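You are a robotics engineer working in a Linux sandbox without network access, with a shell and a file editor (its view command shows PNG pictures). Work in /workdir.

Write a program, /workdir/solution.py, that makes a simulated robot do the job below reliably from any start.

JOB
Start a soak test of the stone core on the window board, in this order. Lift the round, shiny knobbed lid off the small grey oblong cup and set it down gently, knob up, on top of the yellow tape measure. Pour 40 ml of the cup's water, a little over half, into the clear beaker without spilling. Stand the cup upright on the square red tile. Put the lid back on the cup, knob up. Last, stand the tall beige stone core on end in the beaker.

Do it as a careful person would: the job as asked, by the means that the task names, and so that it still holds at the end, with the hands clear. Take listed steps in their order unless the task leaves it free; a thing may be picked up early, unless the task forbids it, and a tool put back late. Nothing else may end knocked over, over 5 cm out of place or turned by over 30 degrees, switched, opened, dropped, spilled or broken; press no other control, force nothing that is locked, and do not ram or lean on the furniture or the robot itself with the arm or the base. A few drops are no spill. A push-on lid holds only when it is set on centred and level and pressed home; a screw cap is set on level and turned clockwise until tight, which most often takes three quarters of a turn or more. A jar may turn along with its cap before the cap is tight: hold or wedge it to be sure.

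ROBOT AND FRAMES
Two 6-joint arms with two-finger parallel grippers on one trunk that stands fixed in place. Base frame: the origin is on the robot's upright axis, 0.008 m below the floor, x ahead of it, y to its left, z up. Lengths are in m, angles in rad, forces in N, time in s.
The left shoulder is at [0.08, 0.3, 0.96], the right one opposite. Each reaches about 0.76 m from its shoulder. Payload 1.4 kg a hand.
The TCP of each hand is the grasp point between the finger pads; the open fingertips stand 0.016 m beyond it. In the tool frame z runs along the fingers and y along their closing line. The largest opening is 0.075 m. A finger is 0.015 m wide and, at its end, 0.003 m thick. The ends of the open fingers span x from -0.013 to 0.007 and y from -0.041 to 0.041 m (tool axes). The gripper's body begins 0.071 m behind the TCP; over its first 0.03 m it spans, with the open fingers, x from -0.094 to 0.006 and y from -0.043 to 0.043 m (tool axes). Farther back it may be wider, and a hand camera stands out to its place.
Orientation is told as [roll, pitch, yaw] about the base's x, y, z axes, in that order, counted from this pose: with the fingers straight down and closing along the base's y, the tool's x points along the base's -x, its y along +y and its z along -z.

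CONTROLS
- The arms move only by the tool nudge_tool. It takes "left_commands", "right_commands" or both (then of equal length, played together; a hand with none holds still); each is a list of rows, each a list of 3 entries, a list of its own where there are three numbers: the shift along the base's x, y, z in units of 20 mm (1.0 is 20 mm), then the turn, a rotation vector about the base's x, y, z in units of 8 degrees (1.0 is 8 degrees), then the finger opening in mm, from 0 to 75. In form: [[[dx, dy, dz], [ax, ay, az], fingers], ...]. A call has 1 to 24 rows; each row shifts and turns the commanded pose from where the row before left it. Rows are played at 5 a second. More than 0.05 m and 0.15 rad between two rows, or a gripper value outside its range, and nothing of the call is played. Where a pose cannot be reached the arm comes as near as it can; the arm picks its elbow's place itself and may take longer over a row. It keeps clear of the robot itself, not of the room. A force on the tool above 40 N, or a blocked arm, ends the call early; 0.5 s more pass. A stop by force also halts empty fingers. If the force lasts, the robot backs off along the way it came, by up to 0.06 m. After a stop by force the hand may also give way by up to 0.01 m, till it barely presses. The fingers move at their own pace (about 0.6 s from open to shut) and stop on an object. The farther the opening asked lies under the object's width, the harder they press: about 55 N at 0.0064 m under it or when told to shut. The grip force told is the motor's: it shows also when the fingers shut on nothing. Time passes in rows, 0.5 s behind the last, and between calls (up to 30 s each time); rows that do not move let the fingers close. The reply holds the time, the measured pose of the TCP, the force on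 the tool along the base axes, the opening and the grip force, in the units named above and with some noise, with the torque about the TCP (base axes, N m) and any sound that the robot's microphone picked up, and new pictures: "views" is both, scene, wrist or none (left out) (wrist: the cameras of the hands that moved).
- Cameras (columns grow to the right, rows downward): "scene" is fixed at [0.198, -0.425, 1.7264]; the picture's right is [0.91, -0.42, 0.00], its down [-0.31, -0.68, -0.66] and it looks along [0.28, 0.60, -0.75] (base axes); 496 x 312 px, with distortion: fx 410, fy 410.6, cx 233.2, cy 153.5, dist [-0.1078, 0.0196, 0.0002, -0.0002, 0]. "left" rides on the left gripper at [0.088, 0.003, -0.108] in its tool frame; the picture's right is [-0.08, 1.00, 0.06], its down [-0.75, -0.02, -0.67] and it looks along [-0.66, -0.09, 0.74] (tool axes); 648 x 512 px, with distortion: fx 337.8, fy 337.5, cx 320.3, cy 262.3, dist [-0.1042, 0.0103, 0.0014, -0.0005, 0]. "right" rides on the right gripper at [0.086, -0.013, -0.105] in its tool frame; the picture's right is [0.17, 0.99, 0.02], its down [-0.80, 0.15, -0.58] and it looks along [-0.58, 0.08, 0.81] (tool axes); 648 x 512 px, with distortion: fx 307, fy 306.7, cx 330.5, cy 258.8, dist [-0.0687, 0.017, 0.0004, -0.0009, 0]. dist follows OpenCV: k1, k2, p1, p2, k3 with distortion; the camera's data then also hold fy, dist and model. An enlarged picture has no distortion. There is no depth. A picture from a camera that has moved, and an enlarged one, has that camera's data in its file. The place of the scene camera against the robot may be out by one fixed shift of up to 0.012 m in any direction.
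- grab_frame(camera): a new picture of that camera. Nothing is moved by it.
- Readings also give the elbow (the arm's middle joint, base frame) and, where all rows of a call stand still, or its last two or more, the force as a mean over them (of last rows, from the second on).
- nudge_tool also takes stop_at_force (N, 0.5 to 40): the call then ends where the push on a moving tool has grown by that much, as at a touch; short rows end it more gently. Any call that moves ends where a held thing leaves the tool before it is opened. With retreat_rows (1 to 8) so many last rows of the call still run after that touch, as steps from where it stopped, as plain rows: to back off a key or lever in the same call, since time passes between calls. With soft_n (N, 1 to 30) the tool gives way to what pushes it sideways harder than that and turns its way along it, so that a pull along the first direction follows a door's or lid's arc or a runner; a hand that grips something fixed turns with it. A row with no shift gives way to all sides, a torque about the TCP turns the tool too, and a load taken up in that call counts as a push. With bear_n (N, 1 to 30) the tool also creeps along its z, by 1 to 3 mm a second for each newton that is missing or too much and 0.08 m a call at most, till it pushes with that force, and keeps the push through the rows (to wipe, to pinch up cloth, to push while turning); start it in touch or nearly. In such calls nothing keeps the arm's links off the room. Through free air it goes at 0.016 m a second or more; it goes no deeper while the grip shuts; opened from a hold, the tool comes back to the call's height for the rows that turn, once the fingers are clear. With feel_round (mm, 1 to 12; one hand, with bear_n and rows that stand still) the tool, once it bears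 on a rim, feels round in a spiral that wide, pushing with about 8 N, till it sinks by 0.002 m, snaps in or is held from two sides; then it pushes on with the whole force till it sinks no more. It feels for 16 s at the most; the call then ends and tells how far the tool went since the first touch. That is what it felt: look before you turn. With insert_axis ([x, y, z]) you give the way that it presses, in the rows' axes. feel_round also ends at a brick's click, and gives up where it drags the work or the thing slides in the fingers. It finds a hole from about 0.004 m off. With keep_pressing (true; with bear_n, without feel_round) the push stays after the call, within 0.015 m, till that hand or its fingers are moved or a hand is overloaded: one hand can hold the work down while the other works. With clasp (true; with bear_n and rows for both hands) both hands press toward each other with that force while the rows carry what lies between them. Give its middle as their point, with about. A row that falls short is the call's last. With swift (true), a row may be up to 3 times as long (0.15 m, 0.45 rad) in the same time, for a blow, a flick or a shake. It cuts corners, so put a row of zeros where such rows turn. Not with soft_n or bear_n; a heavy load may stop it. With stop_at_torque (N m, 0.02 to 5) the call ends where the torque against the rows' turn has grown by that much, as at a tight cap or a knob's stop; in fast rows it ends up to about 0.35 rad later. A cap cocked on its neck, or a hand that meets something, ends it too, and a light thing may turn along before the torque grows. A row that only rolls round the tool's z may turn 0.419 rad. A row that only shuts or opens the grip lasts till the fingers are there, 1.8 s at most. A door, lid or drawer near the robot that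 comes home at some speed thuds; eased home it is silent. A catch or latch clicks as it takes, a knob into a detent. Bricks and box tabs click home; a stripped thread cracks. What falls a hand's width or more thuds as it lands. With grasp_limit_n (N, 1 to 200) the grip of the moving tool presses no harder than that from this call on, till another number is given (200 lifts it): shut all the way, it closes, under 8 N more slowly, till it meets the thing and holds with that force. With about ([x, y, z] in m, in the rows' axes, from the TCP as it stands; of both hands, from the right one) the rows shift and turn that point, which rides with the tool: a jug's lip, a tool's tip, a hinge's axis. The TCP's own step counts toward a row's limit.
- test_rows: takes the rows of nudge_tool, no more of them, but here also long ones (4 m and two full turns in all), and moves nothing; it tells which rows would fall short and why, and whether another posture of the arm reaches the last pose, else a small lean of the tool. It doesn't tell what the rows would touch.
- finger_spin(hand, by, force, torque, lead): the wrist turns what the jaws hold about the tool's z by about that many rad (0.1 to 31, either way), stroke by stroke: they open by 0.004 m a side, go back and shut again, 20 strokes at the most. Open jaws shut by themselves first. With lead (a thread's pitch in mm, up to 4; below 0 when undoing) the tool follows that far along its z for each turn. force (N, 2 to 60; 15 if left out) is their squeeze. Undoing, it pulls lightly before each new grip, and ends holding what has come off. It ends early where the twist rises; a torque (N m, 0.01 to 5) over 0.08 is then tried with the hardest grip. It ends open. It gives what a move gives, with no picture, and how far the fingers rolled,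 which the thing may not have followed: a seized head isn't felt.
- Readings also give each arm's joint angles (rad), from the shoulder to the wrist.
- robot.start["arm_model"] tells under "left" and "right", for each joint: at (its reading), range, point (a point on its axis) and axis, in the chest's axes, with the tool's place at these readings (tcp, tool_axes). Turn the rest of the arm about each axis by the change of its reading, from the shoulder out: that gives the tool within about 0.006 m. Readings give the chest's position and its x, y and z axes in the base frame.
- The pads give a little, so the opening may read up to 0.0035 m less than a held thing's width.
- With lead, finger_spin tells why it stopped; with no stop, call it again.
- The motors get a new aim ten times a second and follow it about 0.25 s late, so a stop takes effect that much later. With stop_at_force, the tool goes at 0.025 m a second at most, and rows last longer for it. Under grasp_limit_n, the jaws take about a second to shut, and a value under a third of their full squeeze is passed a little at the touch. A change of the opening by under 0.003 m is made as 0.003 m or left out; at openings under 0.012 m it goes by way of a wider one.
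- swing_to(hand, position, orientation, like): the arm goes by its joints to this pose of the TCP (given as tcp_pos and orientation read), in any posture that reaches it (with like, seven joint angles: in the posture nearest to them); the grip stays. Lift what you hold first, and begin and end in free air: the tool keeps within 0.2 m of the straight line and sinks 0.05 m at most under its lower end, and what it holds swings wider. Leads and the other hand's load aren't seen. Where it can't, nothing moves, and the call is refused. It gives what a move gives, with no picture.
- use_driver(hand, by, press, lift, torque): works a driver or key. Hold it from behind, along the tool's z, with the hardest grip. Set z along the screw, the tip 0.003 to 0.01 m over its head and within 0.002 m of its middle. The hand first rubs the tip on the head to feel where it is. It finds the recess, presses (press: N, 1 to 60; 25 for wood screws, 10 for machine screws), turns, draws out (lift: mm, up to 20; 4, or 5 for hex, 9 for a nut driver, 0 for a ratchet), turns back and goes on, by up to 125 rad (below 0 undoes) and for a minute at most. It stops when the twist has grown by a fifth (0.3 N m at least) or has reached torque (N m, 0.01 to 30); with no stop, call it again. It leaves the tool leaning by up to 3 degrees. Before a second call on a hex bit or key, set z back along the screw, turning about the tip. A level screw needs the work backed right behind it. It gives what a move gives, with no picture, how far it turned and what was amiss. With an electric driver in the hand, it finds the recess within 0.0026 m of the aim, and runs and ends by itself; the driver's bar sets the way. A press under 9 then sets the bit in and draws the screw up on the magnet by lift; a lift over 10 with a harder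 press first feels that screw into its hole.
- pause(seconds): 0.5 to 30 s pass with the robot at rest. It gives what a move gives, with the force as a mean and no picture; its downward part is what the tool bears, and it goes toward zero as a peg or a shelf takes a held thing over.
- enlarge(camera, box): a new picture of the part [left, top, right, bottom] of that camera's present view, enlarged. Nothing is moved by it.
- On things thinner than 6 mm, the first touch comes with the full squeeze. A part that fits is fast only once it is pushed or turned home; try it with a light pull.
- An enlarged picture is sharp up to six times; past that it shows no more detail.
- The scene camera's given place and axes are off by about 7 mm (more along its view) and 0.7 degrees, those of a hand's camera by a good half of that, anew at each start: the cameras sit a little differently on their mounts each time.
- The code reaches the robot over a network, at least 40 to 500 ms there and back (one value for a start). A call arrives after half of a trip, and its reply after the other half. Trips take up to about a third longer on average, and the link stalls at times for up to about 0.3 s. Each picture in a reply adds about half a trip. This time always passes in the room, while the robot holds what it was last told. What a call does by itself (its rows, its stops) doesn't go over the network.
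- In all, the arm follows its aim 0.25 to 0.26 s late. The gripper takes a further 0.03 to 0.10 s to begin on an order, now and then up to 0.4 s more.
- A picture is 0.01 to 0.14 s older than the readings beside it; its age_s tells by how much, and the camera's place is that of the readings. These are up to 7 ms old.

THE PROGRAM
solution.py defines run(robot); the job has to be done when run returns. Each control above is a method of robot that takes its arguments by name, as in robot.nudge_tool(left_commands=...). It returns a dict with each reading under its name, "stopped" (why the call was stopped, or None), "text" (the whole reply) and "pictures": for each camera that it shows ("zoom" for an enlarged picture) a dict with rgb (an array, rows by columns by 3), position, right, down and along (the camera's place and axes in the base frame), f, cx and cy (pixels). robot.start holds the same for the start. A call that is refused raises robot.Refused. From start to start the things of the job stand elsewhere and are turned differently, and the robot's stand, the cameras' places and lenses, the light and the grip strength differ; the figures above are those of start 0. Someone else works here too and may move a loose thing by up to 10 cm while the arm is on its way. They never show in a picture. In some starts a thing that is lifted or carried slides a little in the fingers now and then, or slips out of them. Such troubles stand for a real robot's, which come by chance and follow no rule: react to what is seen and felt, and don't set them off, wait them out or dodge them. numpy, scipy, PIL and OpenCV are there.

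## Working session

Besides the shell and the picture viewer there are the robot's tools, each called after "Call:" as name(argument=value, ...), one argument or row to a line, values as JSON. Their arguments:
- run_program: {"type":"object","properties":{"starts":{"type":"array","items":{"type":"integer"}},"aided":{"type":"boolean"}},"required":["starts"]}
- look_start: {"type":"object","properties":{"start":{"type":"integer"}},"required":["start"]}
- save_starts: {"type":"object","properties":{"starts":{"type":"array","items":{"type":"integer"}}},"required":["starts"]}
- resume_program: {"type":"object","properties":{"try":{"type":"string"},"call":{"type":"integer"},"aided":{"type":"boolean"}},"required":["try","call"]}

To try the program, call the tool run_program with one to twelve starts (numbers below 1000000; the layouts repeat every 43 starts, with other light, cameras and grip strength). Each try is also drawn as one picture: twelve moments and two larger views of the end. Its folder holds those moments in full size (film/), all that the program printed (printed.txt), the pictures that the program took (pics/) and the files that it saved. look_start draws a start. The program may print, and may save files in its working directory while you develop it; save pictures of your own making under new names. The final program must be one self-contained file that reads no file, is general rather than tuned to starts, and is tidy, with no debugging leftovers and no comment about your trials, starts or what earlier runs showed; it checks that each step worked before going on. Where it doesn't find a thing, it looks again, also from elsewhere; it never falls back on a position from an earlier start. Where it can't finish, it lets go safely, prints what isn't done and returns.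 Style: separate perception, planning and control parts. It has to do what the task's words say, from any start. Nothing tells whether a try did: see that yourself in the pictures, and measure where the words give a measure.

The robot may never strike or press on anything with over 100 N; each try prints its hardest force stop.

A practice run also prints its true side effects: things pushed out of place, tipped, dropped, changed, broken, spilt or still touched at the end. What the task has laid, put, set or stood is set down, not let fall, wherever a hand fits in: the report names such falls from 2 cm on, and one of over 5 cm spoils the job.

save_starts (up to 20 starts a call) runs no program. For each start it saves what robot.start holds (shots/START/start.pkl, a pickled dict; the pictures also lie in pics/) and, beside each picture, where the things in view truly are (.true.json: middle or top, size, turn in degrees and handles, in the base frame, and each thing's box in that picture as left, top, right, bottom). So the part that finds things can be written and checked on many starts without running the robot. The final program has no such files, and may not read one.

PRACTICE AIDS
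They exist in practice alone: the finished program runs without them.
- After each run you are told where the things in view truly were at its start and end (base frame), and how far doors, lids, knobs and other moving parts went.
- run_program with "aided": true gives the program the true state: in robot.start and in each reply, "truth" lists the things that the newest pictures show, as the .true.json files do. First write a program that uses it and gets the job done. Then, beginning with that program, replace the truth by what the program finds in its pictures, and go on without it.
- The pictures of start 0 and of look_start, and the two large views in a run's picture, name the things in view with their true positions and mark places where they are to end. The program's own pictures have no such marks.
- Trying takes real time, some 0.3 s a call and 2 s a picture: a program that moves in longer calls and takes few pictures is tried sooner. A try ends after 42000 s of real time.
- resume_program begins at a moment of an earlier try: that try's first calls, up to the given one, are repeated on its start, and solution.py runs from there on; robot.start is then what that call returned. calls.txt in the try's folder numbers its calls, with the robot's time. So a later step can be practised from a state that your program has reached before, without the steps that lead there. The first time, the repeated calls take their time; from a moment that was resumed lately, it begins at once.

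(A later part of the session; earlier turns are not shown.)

View /workdir/tmp/a.png

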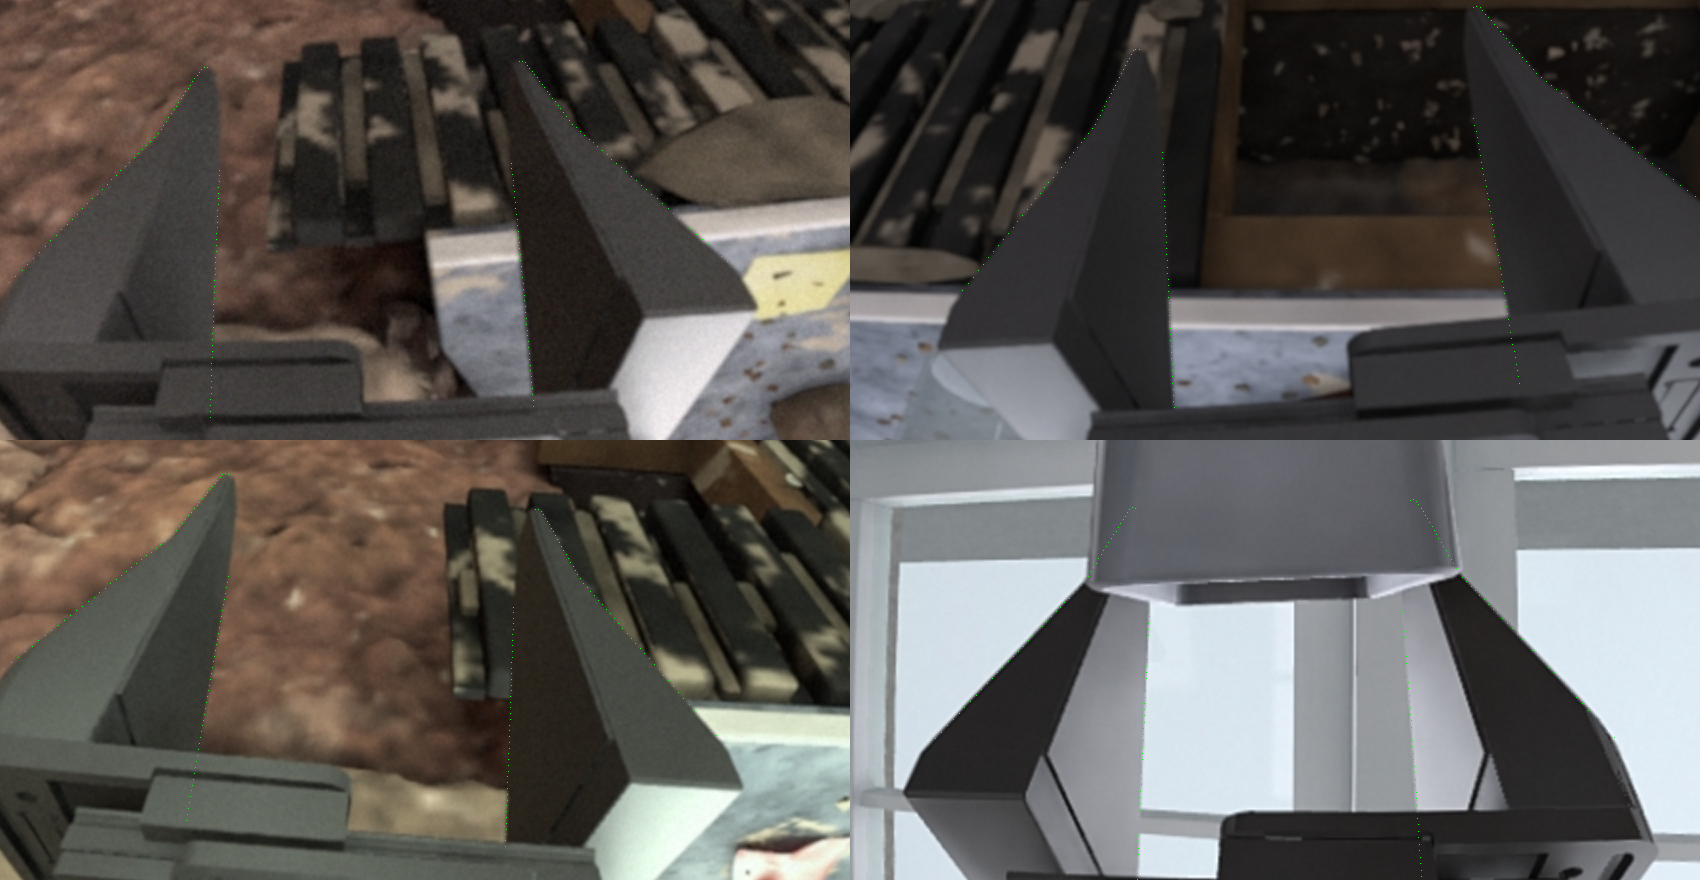

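```bash
cd /workdir && ls . src dev tmp runs | head -150
```

```text
.:
dev
pics
runs
shots
solution.py
src
start0
tmp

dev:
build.py
ex1.py
ex2.py
ex2b.py
ex3.py
ex4.py
ex5.py
kin.py
sol.py
util.py
vis0.py

runs:
003_start0
004_start0
005_start0
006_start0
007_start11
007_start29
007_start6

src:
00_head.py
10_geometry.py
20_robot.py
30_views.py

tmp:
a.png
allposes11.pkl
allposes29.pkl
allposes6.pkl
b.png
fing.py
je.py
ortho.py
poses11.pkl
poses29.pkl
poses6.pkl
t1.py
t2.py
t3.py
tab.py
tab2.py
```

```bash
cd /workdir && cat src/00_head.py src/10_geometry.py src/20_robot.py
```

```text
"""Start a soak test: lid aside, 40 ml into the beaker, cup on the tile, lid back, core in.

The parts, in order: geometry, models of the robot and the things, perception, planning,
control, and the job itself. Lengths are in m, angles in rad, poses are 4 x 4 matrices.
"""
from copy import copy
from dataclasses import dataclass, field
from functools import cached_property, lru_cache
from itertools import combinations, product

import cv2
import numpy as np
from numpy.linalg import inv, norm
from scipy.optimize import brentq
from scipy.spatial import ConvexHull
from scipy.spatial.transform import Rotation

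DEG = np.pi / 180
ML = 1e-6
DOSE = 40 * ML
UP = np.array([0.0, 0.0, 1.0])


class Trouble(Exception):
    """A step did not work."""
# ======================================================================================
# Geometry
# ======================================================================================

def turn(vector):
    """The rotation matrices of rotation vectors."""
    vector = np.asarray(vector, float)
    matrices = Rotation.from_rotvec(vector.reshape(-1, 3)).as_matrix()
    return matrices.reshape(vector.shape[:-1] + (3, 3))


def turn_of(matrix):
    """The rotation vectors of rotation matrices."""
    return Rotation.from_matrix(matrix).as_rotvec()


def about(axis, angle):
    """Rotations about the x (0), y (1) or z (2) axis."""
    angle = np.asarray(angle, float)
    i, j = (axis + 1) % 3, (axis + 2) % 3
    matrix = np.zeros(angle.shape + (3, 3))
    matrix[..., axis, axis] = 1
    matrix[..., i, i] = matrix[..., j, j] = np.cos(angle)
    matrix[..., j, i] = np.sin(angle)
    matrix[..., i, j] = -matrix[..., j, i]
    return matrix


def pose(position=(0, 0, 0), rotation=np.eye(3)):
    """Poses from positions and rotations."""
    position = np.asarray(position, float)
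    result = np.zeros(np.broadcast_shapes(position.shape[:-1], rotation.shape[:-2]) + (4, 4))
    result[..., :3, :3], result[..., :3, 3], result[..., 3, 3] = rotation, position, 1
    return result


def apply(frame, points):
    """Points of a frame (or of each of many frames) in the frame's parent."""
    points = np.asarray(points, float)
    if points.ndim == 1:
        return frame[..., :3, :3] @ points + frame[..., :3, 3]
    return points @ np.swapaxes(frame[..., :3, :3], -1, -2) + frame[..., None, :3, 3]


def shifted(frame, shift):
    """Poses moved along the parent's axes."""
    return pose(frame[..., :3, 3] + shift, frame[..., :3, :3])


def nudged(frame, step):
    """A pose shifted by step[:3] and turned on the spot by step[3:], in the parent's axes."""
    return pose(frame[:3, 3] + step[..., :3], turn(step[..., 3:]) @ frame[:3, :3])


def step_between(first, second):
    """The step that nudges the first pose into the second."""
    return np.r_[second[:3, 3] - first[:3, 3], turn_of(second[:3, :3] @ first[:3, :3].T)]


def lean(frame):
    """The angle between a frame's z axis and the vertical."""
    return np.arccos(np.clip(frame[..., 2, 2], -1, 1))


def bearing(vector):
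    """The compass angle of vectors in the level plane."""
    return np.arctan2(vector[..., 1], vector[..., 0])


def grid(*axes):
    """All combinations of the values, as one flat array for each argument."""
    return [values.ravel() for values in np.meshgrid(*axes, indexing="ij")]


def box(xs, ys, zs):
    """The corners of a box."""
    return np.array(list(product(xs, ys, zs)), float)


class Solid:
    """The convex hull of some points, as an obstacle to hands and to sight."""

    def __init__(self, points):
        planes = ConvexHull(points).equations
        planes = planes[np.unique(planes.round(3), axis=0, return_index=True)[1]]
        self.normals = planes[:, :3].astype(np.float32)
        self.offsets = planes[:, 3:].astype(np.float32)

    def _heights(self, points):
        return self.normals @ points.reshape(-1, 3).astype(np.float32).T + self.offsets

    def distance(self, points):
        """How far points lie outside at least; negative inside."""
        return self._heights(points).max(0).reshape(points.shape[:-1])

    def hides(self, eye, points):
        """Whether the solid lies between the eye and each of the points."""
        near, far = self._heights(np.broadcast_to(eye, points.shape)), self._heights(points)
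        crossing = near / np.where(near == far, 1e-9, near - far)
        enters = np.where(near >= far, crossing, 0).max(0, initial=0)
        leaves = np.where(near < far, crossing, 1).min(0, initial=1)
        return (enters < leaves).reshape(points.shape[:-1])
# ======================================================================================
# Model of the robot
# ======================================================================================

JOINTS = [0, 1, 3, 4, 5, 6]
FINGERS_DOWN = np.diag([-1.0, 1.0, -1.0])
WIDE_OPEN = 0.075

# One finger in the tool frame, with y counted outward from its pad.
FINGER = np.array([
    [0.005, 0, 0.017], [0.005, 0.004, 0.017], [-0.010, 0, 0.017], [-0.010, 0.004, 0.017],
    [0.006, 0, -0.071], [0.006, 0.025, -0.071], [0.006, 0.025, -0.052],
    [-0.075, 0, -0.071], [-0.075, 0.025, -0.071]])
PALM = box((-0.094, 0.006), (-0.047, 0.047), (-0.102, -0.071))
MOTOR = box((-0.074, -0.014), (-0.03, 0.03), (-0.16, -0.1))
CAMERA_SIZE = 0.02
# The edges of a finger that the hand's camera sees, as chains of points.
FINGER_EDGES = []


def aimed(pitch, heading, roll=0.0):
    """Tool rotations: the fingers swung up from straight down toward a heading, and rolled."""
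    return about(2, heading) @ about(1, -np.asarray(pitch)) @ FINGERS_DOWN @ about(2, roll)


def both_fingers(points, opening):
    """Points of one finger, on each of the two fingers."""
    return [(np.asarray(points) + [0, opening / 2, 0]) * [1, side, 1] for side in (1, -1)]


@lru_cache(16)
def hand_solids(opening):
    """The hand's parts in the tool frame."""
    return [Solid(part) for part in both_fingers(FINGER, opening) + [PALM, MOTOR]]


@dataclass
class Posture:
    """What an arm's motors tell at one moment."""
    tool: np.ndarray
    joints: np.ndarray
    opening: float = WIDE_OPEN
    load: float = 0.0
    slack: np.ndarray = field(default_factory=lambda: np.zeros(6))


class Linkage:
    """The kinematics of one arm. Joint angles are counted alike for both arms."""

    MASSES = np.array([1.4, 1.0, 0.85, 0.6])

    def __init__(self, start, side):
        model = start["arm_model"][side]
        mirror = -1 if side == "left" else 1
        self.signs = np.array([mirror, 1, 1, 1, mirror, mirror])
        self.limits = np.sort([self.angles(end) for end in np.transpose(model["range"])], axis=0)
        foot, shoulder, elbow, wrist, swivel, roll = np.array(model["point"])[JOINTS]
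        axes, tcp = np.array(model["tool_axes"]), np.array(model["tcp"])
        self.base = np.r_[foot[:2], shoulder[2]] + start["chest position"]
        self.offset = norm((shoulder - foot)[:2])
        self.upper, self.fore = norm(elbow - shoulder), norm(wrist - elbow)
        self.straight = model["at"][3] - np.arccos(
            (elbow - shoulder) @ (wrist - elbow) / self.upper / self.fore)
        self.neck = norm(np.cross(swivel - wrist, model["axis"][5]))
        self.swivel = np.array([axes[0] @ (roll - tcp), 0, axes[2] @ (swivel - tcp)])

    def angles(self, readings):
        """Joint angles from the robot's readings of them."""
        return self.signs * (np.asarray(readings)[JOINTS] - [0, 0, 0, 0, np.pi / 2, 0])

    def forward(self, joints):
        """The tool's pose, the places of shoulder, elbow, wrist and swivel, the joints' axes."""
        q = np.moveaxis(joints, -1, 0)
        yaw = about(2, q[0])
        neck = yaw @ about(1, q[1] + q[2] + q[3])
        tool = neck @ about(0, q[4]) @ about(2, q[5])
        shoulder = self.base + self.offset * yaw[..., 0]
        elbow = shoulder + self.upper * (yaw @ about(1, q[1]))[..., 2]
        wrist = elbow + self.fore * (yaw @ about(1, q[1] + q[2] - self.straight))[..., 2]
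        swivel = wrist + self.neck * neck[..., 2]
        axes = [yaw[..., 2], yaw[..., 1], yaw[..., 1], yaw[..., 1], neck[..., 0], tool[..., 2]]
        return (pose(swivel - tool @ self.swivel, tool),
                np.stack([shoulder, elbow, wrist, swivel], -2), np.stack(axes, -2))

    def inverse(self, tool):
        """Joint angles for tool poses, and the angle left to the nearest limit or full stretch."""
        swivel = apply(tool, self.swivel) - self.base
        yaw = bearing(swivel)
        local = about(2, -yaw) @ tool[..., :3, :3]
        neck = np.arctan2(local[..., 0, 2], local[..., 2, 2]) % (2 * np.pi)
        out = norm(swivel[..., :2], axis=-1) - self.offset - self.neck * np.sin(neck)
        up = swivel[..., 2] - self.neck * np.cos(neck)
        cosine = (out**2 + up**2 - self.upper**2 - self.fore**2) / (2 * self.upper * self.fore)
        bend = np.arccos(np.clip(cosine, -1, 1))
        shoulder = np.arctan2(out, up) - np.arctan2(
            self.fore * np.sin(bend), self.upper + self.fore * np.cos(bend))
        elbow = bend + self.straight
        joints = np.stack([yaw, shoulder, elbow, neck - shoulder - elbow,
                           -np.arcsin(np.clip(local[..., 1, 2], -1, 1)),
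                           np.arctan2(local[..., 1, 0], local[..., 1, 1])], -1)
        spare = np.minimum(joints - self.limits[0], self.limits[1] - joints)
        spare[..., 4] -= 0.2
        return joints, np.minimum(spare.min(-1), (bend - 0.3) / 2 - np.maximum(cosine - 1, 0))

    def torques(self, joints, load):
        """The torque of gravity on each joint, with a load (kg) in the hand."""
        tool, (shoulder, elbow, wrist, swivel), axes = self.forward(joints)
        centres = np.array([(shoulder + elbow) / 2, (elbow + wrist) / 2, swivel,
                            apply(tool, PALM.mean(0)), tool[:3, 3]])
        weights = -9.81 * np.outer(np.r_[self.MASSES, load], UP)
        pivots = [(self.base, 0), (shoulder, 0), (elbow, 1), (wrist, 2), (swivel, 3), (swivel, 3)]
        return np.array([np.cross(centres[first:] - pivot, weights[first:]).sum(0) @ axis
                         for (pivot, first), axis in zip(pivots, axes)])


class ArmErrors:
    """How an arm and its camera truly stand against their readings.

    The values: six joint offsets, the give of the arm's and of the wrist's joints under
    torque, and the step that corrects the camera's place in the tool frame.
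    """

    SPREAD = np.array([0.012, 0.008, 0.008, 0.05, 0.05, 0.05, 0.0002, 0.002]
                      + [0.0004] * 3 + [0.005] * 3)
    BACKLASH = np.array([0.0028, 0, 0, 0, 0, 0.0015])

    def __init__(self, linkage):
        self.linkage = linkage
        self.expected = np.r_[np.zeros(6), 0.0008, 0.005, np.zeros(6)]
        self.values = self.expected.copy()

    def true_tool(self, posture):
        """Where the tool truly is."""
        give = np.repeat(self.values[6:8], 3) * self.linkage.torques(posture.joints, posture.load)
        error = self.values[:6] + give + self.BACKLASH * posture.slack
        read, true = self.linkage.forward(posture.joints + np.outer([0, 1], error))[0]
        return true @ inv(read) @ posture.tool

    def reading_for(self, tool, load):
        """What the motors read when the tool truly has this pose."""
        reading = tool
        for _ in range(3):
            posture = Posture(reading, self.linkage.inverse(reading)[0], load=load)
            reading = reading @ inv(self.true_tool(posture)) @ tool
        return reading

    def true_mount(self, mount):
        """The camera's true pose in the tool frame."""
        return nudged(np.eye(4), self.values[8:]) @ mount

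    def true_camera(self, given, posture):
        """The camera's true pose in the base frame."""
        return self.true_tool(posture) @ self.true_mount(inv(posture.tool) @ given)


class SceneErrors:
    """How the fixed camera truly stands against its data."""

    SPREAD = np.array([0.012] * 3 + [0.012] * 3)

    def __init__(self):
        self.expected = np.zeros(6)
        self.values = np.zeros(6)

    def true_camera(self, given, _posture):
        """The camera's true pose in the base frame."""
        return nudged(given, self.values)
```

```bash
cd /workdir && cat src/30_views.py dev/build.py dev/util.py
```

```text
# ======================================================================================
# Perception: pictures, and fitting outlines to their edges
# ======================================================================================

class Lens:
    """A camera's projection."""

    def __init__(self, picture):
        self.focal = np.array([picture["f"], picture.get("fy", picture["f"])], float)
        self.centre = np.array([picture["cx"], picture["cy"]], float) - 0.5
        self.bend = [float(k) for k in picture.get("dist", np.zeros(4))[:4]]
        self.size = np.array(picture["rgb"].shape[1::-1])

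    def _distort(self, flat):
        k1, k2, p1, p2 = self.bend
        x, y = flat[..., 0], flat[..., 1]
        r = x * x + y * y
        gain = 1 + r * (k1 + k2 * r)
        return np.stack([x * gain + 2 * p1 * x * y + p2 * (r + 2 * x * x),
                         y * gain + p1 * (r + 2 * y * y) + 2 * p2 * x * y], -1)

    def pixels(self, points):
        """Pixels of points in the camera's frame; what lies behind falls outside the picture."""
        depth = np.maximum(points[..., 2], 0.5 * np.hypot(points[..., 0], points[..., 1]) + 1e-9)
        flat = self._distort(points[..., :2] / depth[..., None])
        return np.where((depth > points[..., 2])[..., None], -1e3, flat * self.focal + self.centre)

    def rays(self, pixels):
        """The lines of sight through pixels, in the camera's frame."""
        flat = seen = (pixels - self.centre) / self.focal
        for _ in range(10 if any(self.bend) else 0):
            flat = np.clip(flat + seen - self._distort(flat), -2, 2)
        return np.concatenate([flat, np.ones_like(flat[..., :1])], -1)

    def frames(self, pixels, border=3):
        """Whether pixels lie in the picture."""
        return ((pixels >= border) & (pixels < self.size - border)).all(-1)


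class View:
    """A picture, with what is known of its camera and of what stood in its way."""

    def __init__(self, picture, errors, posture=None, screens=()):
        self.rgb = picture["rgb"]
        self.lens = Lens(picture)
        axes = np.column_stack([picture["right"], picture["down"], picture["along"]])
        self.given = pose(picture["position"], Rotation.from_matrix(axes).as_matrix())
        self.errors, self.posture, self.screens = errors, posture, list(screens)
        self.place()

    def place(self):
        """Work out the true poses of the camera and its tool from the errors known by now."""
        self.pose = self.errors.true_camera(self.given, self.posture)
        self.tool = self.errors.true_tool(self.posture) if self.posture else None

    def in_tool(self):
        """The same view, told in the frame of the tool that carries the camera."""
        view = copy(self)
        view.pose, view.tool, view.screens = inv(self.tool) @ self.pose, np.eye(4), []
        return view

    @property
    def eye(self):
        return self.pose[:3, 3]

    def scale(self, point):
        """Pixels to the metre at a point."""
        return self.lens.focal[0] / norm(point - self.eye)

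    def tones(self, blur):
        """The picture's blurred logarithm, in which contrasts don't depend on the light."""
        return cv2.GaussianBlur(np.log(self.rgb.astype(np.float32) + 20), (0, 0), blur)

    def grain(self, blur):
        """The direction of the edges at each pixel, as a vector of doubled angle, at most 1 long."""
        tones = self.tones(blur)
        x, y = (cv2.Scharr(tones, -1, 1 - k, k, scale=blur / 32) for k in (0, 1))
        xx, yy, xy = (cv2.transform(a * b, np.ones((1, 3))) for a, b in ((x, x), (y, y), (x, y)))
        grain = np.dstack([xx - yy, 2 * xy]) / (xx + yy + 0.02**2)[..., None]
        return cv2.GaussianBlur(grain, (0, 0), blur)

    def normals(self, points, tangents):
        """The directions in the picture that lie across edges."""
        along = self.project(points + 1e-4 * tangents) - self.project(points)
        return along[..., ::-1] * [1, -1] / (norm(along, axis=-1, keepdims=True) + 1e-12)

    def project(self, points):
        return self.lens.pixels((points - self.eye) @ self.pose[:3, :3])

    def cast(self, rays, height):
        """Where lines of sight meet a level plane."""
        rays = rays @ self.pose[:3, :3].T
        return self.eye + rays * ((self.eye[2] - height) / np.maximum(-rays[..., 2:], 1e-3))

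    def sees(self, points, screens=()):
        """Whether points show in the picture, hidden neither by the robot nor by the screens."""
        seen = self.lens.frames(self.project(points))
        for solid in [*self.screens, *screens]:
            seen[seen] = ~solid.hides(self.eye, points[seen])
        if self.posture:
            into_tool = inv(self.tool)
            for solid in hand_solids(round(self.posture.opening, 3)):
                seen[seen] = ~solid.hides(apply(into_tool, self.eye),
                                          apply(into_tool, points[seen]))
        return seen


def sample(image, pixels):
    """An image's values at a two-dimensional array of pixels."""
    return cv2.remap(image, pixels.astype(np.float32), None, cv2.INTER_LINEAR,
                     borderMode=cv2.BORDER_REPLICATE)


class EdgeProbe:
    """The picture's edges that lie across an expected outline, near each of its points."""

    STEP = 0.5

    def __init__(self, view, tones, points, tangents, reach):
        self.view, self.points = view, points
        self.pixels = view.project(points)
        self.normals = view.normals(points, tangents)
        along = self.normals[:, ::-1] * [1, -1]
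        offsets = np.arange(-reach - 1, reach + 1.01, self.STEP)
        spots = self.pixels[:, None] + offsets[:, None] * self.normals[:, None]
        left, middle, right = (sample(tones, spots + shift * along[:, None])
                               for shift in (-1.5, 0, 1.5))
        across = norm(np.gradient((left + middle + right) / 3, self.STEP, axis=1), axis=2)
        askew = norm(right - left, axis=2) / 3
        before, here, after = across[:, :-2], across[:, 1:-1], across[:, 2:]
        peak = (here > before) & (here >= after)
        fine = 0.5 * (after - before) / np.maximum(2 * here - before - after, 1e-9)
        self.offsets = offsets[1:-1] + self.STEP * np.where(peak, fine, 0)
        self.weights = peak * here**2 / (here**2 + 0.03**2 + (3 * askew[:, 1:-1])**2)

    def nearest(self, expected, width):
        """For each point, the offset of the edges near the expected one, and their weight."""
        weights = self.weights * np.exp(-0.5 * ((self.offsets - expected[:, None]) / width)**2)
        total = weights.sum(1)
        return (weights * self.offsets).sum(1) / (total + 1e-9), total

    def slopes(self, centre, freedoms):
        """How far each point moves across the outline (pixels) with each freedom."""
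        moves = freedoms[:, None, :3] + np.cross(freedoms[:, None, 3:], self.points - centre)
        moved = self.view.project(self.points + 1e-3 * moves) - self.pixels
        return (moved * self.normals).sum(-1).T / 1e-3


@dataclass
class Fit:
    """A fitted pose, how well edges bear it out (0 to 1), and the share of it that showed."""
    pose: np.ndarray
    support: float = 0.0
    shown: float = 0.0


def agreement(grain, pixels, normals):
    """How well the picture's edges at the pixels lie across the normals, from -1 to 1."""
    found, x, y = sample(grain, pixels), normals[..., 0], normals[..., 1]
    return found[..., 0] * (x * x - y * y) + found[..., 1] * 2 * x * y


class OutlineFitter:
    """Moves a frame until its outline lies on the edges in some views.

    outline(eye) gives points and tangents in the frame. Each row of freedoms is a step that the
    frame may take, as long as it is likely to be. Screens hide parts of it; None hides nothing.
    """

    def __init__(self, outline, views, freedoms, screens=()):
        self.outline, self.views, self.freedoms, self.screens = outline, views, freedoms, screens

    def fit(self, frame, search=True):
        """The best pose near the given one."""
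        return self._refine(self._search(frame) if search else frame)

    def _sightings(self, frame):
        for view in self.views:
            points, tangents = self.outline(apply(inv(frame), view.eye))
            points, tangents = apply(frame, points), tangents @ frame[:3, :3].T
            seen = (view.lens.frames(view.project(points)) if self.screens is None
                    else view.sees(points, self.screens))
            if seen.sum() >= 10:
                yield view, points[seen], tangents[seen], seen.mean()

    def _search(self, frame):
        """Try many poses, widely at first and then around the best."""
        random, best = np.random.default_rng(0), np.zeros(len(self.freedoms))
        reach = norm(self.freedoms[:, :3], axis=1).max()
        for spread in (1.0, 0.3):
            tries = best + spread * random.standard_normal((800, len(best)))
            moves = nudged(frame, tries @ self.freedoms) @ inv(frame)
            scores = -0.2 * (tries**2).sum(1)
            for view, points, tangents, _ in self._sightings(frame):
                points, tangents = points[::2], tangents[::2]
                grain = view.grain(max(0.8, spread * reach * view.scale(frame[:3, 3]) / 7))
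                scores += agreement(grain, view.project(apply(moves, points)),
                                    view.normals(points, tangents)).sum(1)
            best = tries[scores.argmax()]
        return nudged(frame, best @ self.freedoms)

    def _refine(self, frame):
        """Draw each point of the outline to the edges next to it, by least squares."""
        fit, taken = Fit(frame), np.zeros(len(self.freedoms))
        tones = {view: view.tones(0.7) for view in self.views}
        for widths in ((2.5, 2.5, 2, 2, 1.5), (1.5, 1.2, 1, 1, 1)):
            sightings = list(self._sightings(frame))
            if not sightings:
                return fit
            probes = [EdgeProbe(view, tones[view], points, tangents, 6)
                      for view, points, tangents, _ in sightings]
            slopes = [probe.slopes(frame[:3, 3], self.freedoms) for probe in probes]
            step = np.zeros(len(taken))
            for width in widths:
                matrix, vector, support = np.eye(len(taken)), -taken, []
                for probe, slope in zip(probes, slopes):
                    offsets, weights = probe.nearest(slope @ step, width)
                    support.append(np.minimum(weights, 1))
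                    weights = weights / (weights + 0.3)
                    matrix = matrix + slope.T @ (slope * weights[:, None])
                    vector = vector + slope.T @ (offsets * weights)
                step = np.linalg.solve(matrix, vector)
            frame, taken = nudged(frame, step @ self.freedoms), taken + step
            fit = Fit(frame, np.concatenate(support).mean(), max(s[3] for s in sightings))
        return fit


def chain_outline(chains, spacing=0.0015):
    """Points and tangents along chains of straight edges."""
    points, tangents = [], []
    for chain in chains:
        for begin, end in zip(chain, chain[1:]):
            count = int(np.ceil(norm(end - begin) / spacing))
            points.append(begin + np.outer((np.arange(count) + 0.5) / count, end - begin))
            tangents.append(np.tile((end - begin) / norm(end - begin), (count, 1)))
    return np.vstack(points), np.vstack(tangents)
import glob,sys
def build(extra=()):
    return '\n\n'.join(open(f).read().rstrip('\n')+'\n' for f in sorted(glob.glob('/workdir/src/*.py'))+list(extra))
if __name__=='__main__':
    open('/workdir/dev/sol.py','w').write(build())
    open('/workdir/solution.py','w').write(build(sys.argv[1:]))
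import json,pickle,numpy as np,cv2
def truth(i):
    T={}
    for c in ['scene','left','right']:
        for t in json.load(open(f'/workdir/shots/{i}/pics/000_{c}.true.json'))['things']: T[t['name']]=t
    return T
def start(i): return pickle.load(open(f'/workdir/shots/{i}/start.pkl','rb'))
def proj(p,X):
    X=np.asarray(X,float); d=X-p['position']
    z=d@p['along']; x=d@p['right']/z; y=d@p['down']/z
    k=p.get('dist',np.zeros(5)); r=x*x+y*y; g=1+k[0]*r+k[1]*r*r
    return np.stack([p['f']*(x*g+2*k[2]*x*y+k[3]*(r+2*x*x))+p['cx'],p.get('fy',p['f'])*(y*g+k[2]*(r+2*y*y)+2*k[3]*x*y)+p['cy']],-1)
def sheet(ims,n,path,scale=1):
    h=max(i.shape[0] for i in ims); w=max(i.shape[1] for i in ims)
    ims=[cv2.copyMakeBorder(i if i.ndim==3 else cv2.cvtColor(i,cv2.COLOR_GRAY2RGB),0,h-i.shape[0],0,w-i.shape[1],cv2.BORDER_CONSTANT) for i in ims]
    while len(ims)%n: ims.append(np.zeros_like(ims[0]))
    o=np.vstack([np.hstack(ims[i:i+n]) for i in range(0,len(ims),n)])
    if scale!=1: o=cv2.resize(o,None,fx=scale,fy=scale,interpolation=cv2.INTER_AREA if scale<1 else cv2.INTER_CUBIC)
    cv2.imwrite(path,o[...,::-1])
def circ(c,r,z,n=48):
    a=np.linspace(0,2*np.pi,n); return np.c_[c[0]+r*np.cos(a),c[1]+r*np.sin(a),z+0*a]
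def rect(c,s,yaw,z):
    a=np.radians(yaw); u=np.array([np.cos(a),np.sin(a)]); v=np.array([-u[1],u[0]])
    P=[np.r_[np.array(c[:2])+i*u*s[0]/2+j*v*s[1]/2,z] for i,j in [(1,1),(1,-1),(-1,-1),(-1,1),(1,1)]]
    return np.vstack([np.linspace(P[i],P[i+1],10) for i in range(4)])
def curves(T):
    C=[]
    for n,t in T.items():
        if n in('plug',): C.append(circ(t['centre'],.034,t['foot_top_z'][0]))
        if n in('test beaker','stone core'): C+=[circ(t['centre'],t['size'][1]/2,z) for z in t['foot_top_z']]
        if n in('gauging cup','lifted quarry tile','tape measure'): C+=[rect(t['centre'],t['size'],t['yaw'],z) for z in t['foot_top_z']]
    return C
def draw(p,C,col=(0,255,0),im=None):
    im=p['rgb'].copy() if im is None else im
    for c in C:
        d=c-p['position']
        if ((d@p['along'])<0.4*np.linalg.norm(d,axis=1)).any(): continue
        cv2.polylines(im,[np.round(proj(p,c)*16).astype(np.int32)],False,col,1,cv2.LINE_AA,4)
    return im
def runlog(n,s="*"):
    import glob; return pickle.load(open(glob.glob(f'/workdir/runs/{n:03d}_start{s}/log.pkl')[0],'rb'))
def flip(im): return np.ascontiguousarray(im[::-1,::-1])
def posture_of(r,side,link,load=0):
    import sol
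    from scipy.spatial.transform import Rotation
    T=sol.pose(r[side+'_tcp_pos'],Rotation.from_euler('xyz',r[side+'_orientation']).as_matrix()@sol.FINGERS_DOWN)
    q=link.angles(r[side+'_joint angles']); P=sol.Posture(T,q,r[side+'_opening'],load)
    if 'cmd' in r and r['cmd'][0]==side: P.slack=np.tanh((q-link.inverse(sol.pose(*r['cmd'][1:]))[0])/.004)
    return P
def dots(v,X,im=None,col=(0,255,0),k=1):
    if im is None: im=cv2.resize(v.rgb,None,fx=k,fy=k,interpolation=cv2.INTER_CUBIC)
    for u in v.project(X):
        x,y=np.round((u+.5)*k-.5).astype(int)
        if 0<=x<im.shape[1] and 0<=y<im.shape[0]: im[y,x]=col
    return im
```

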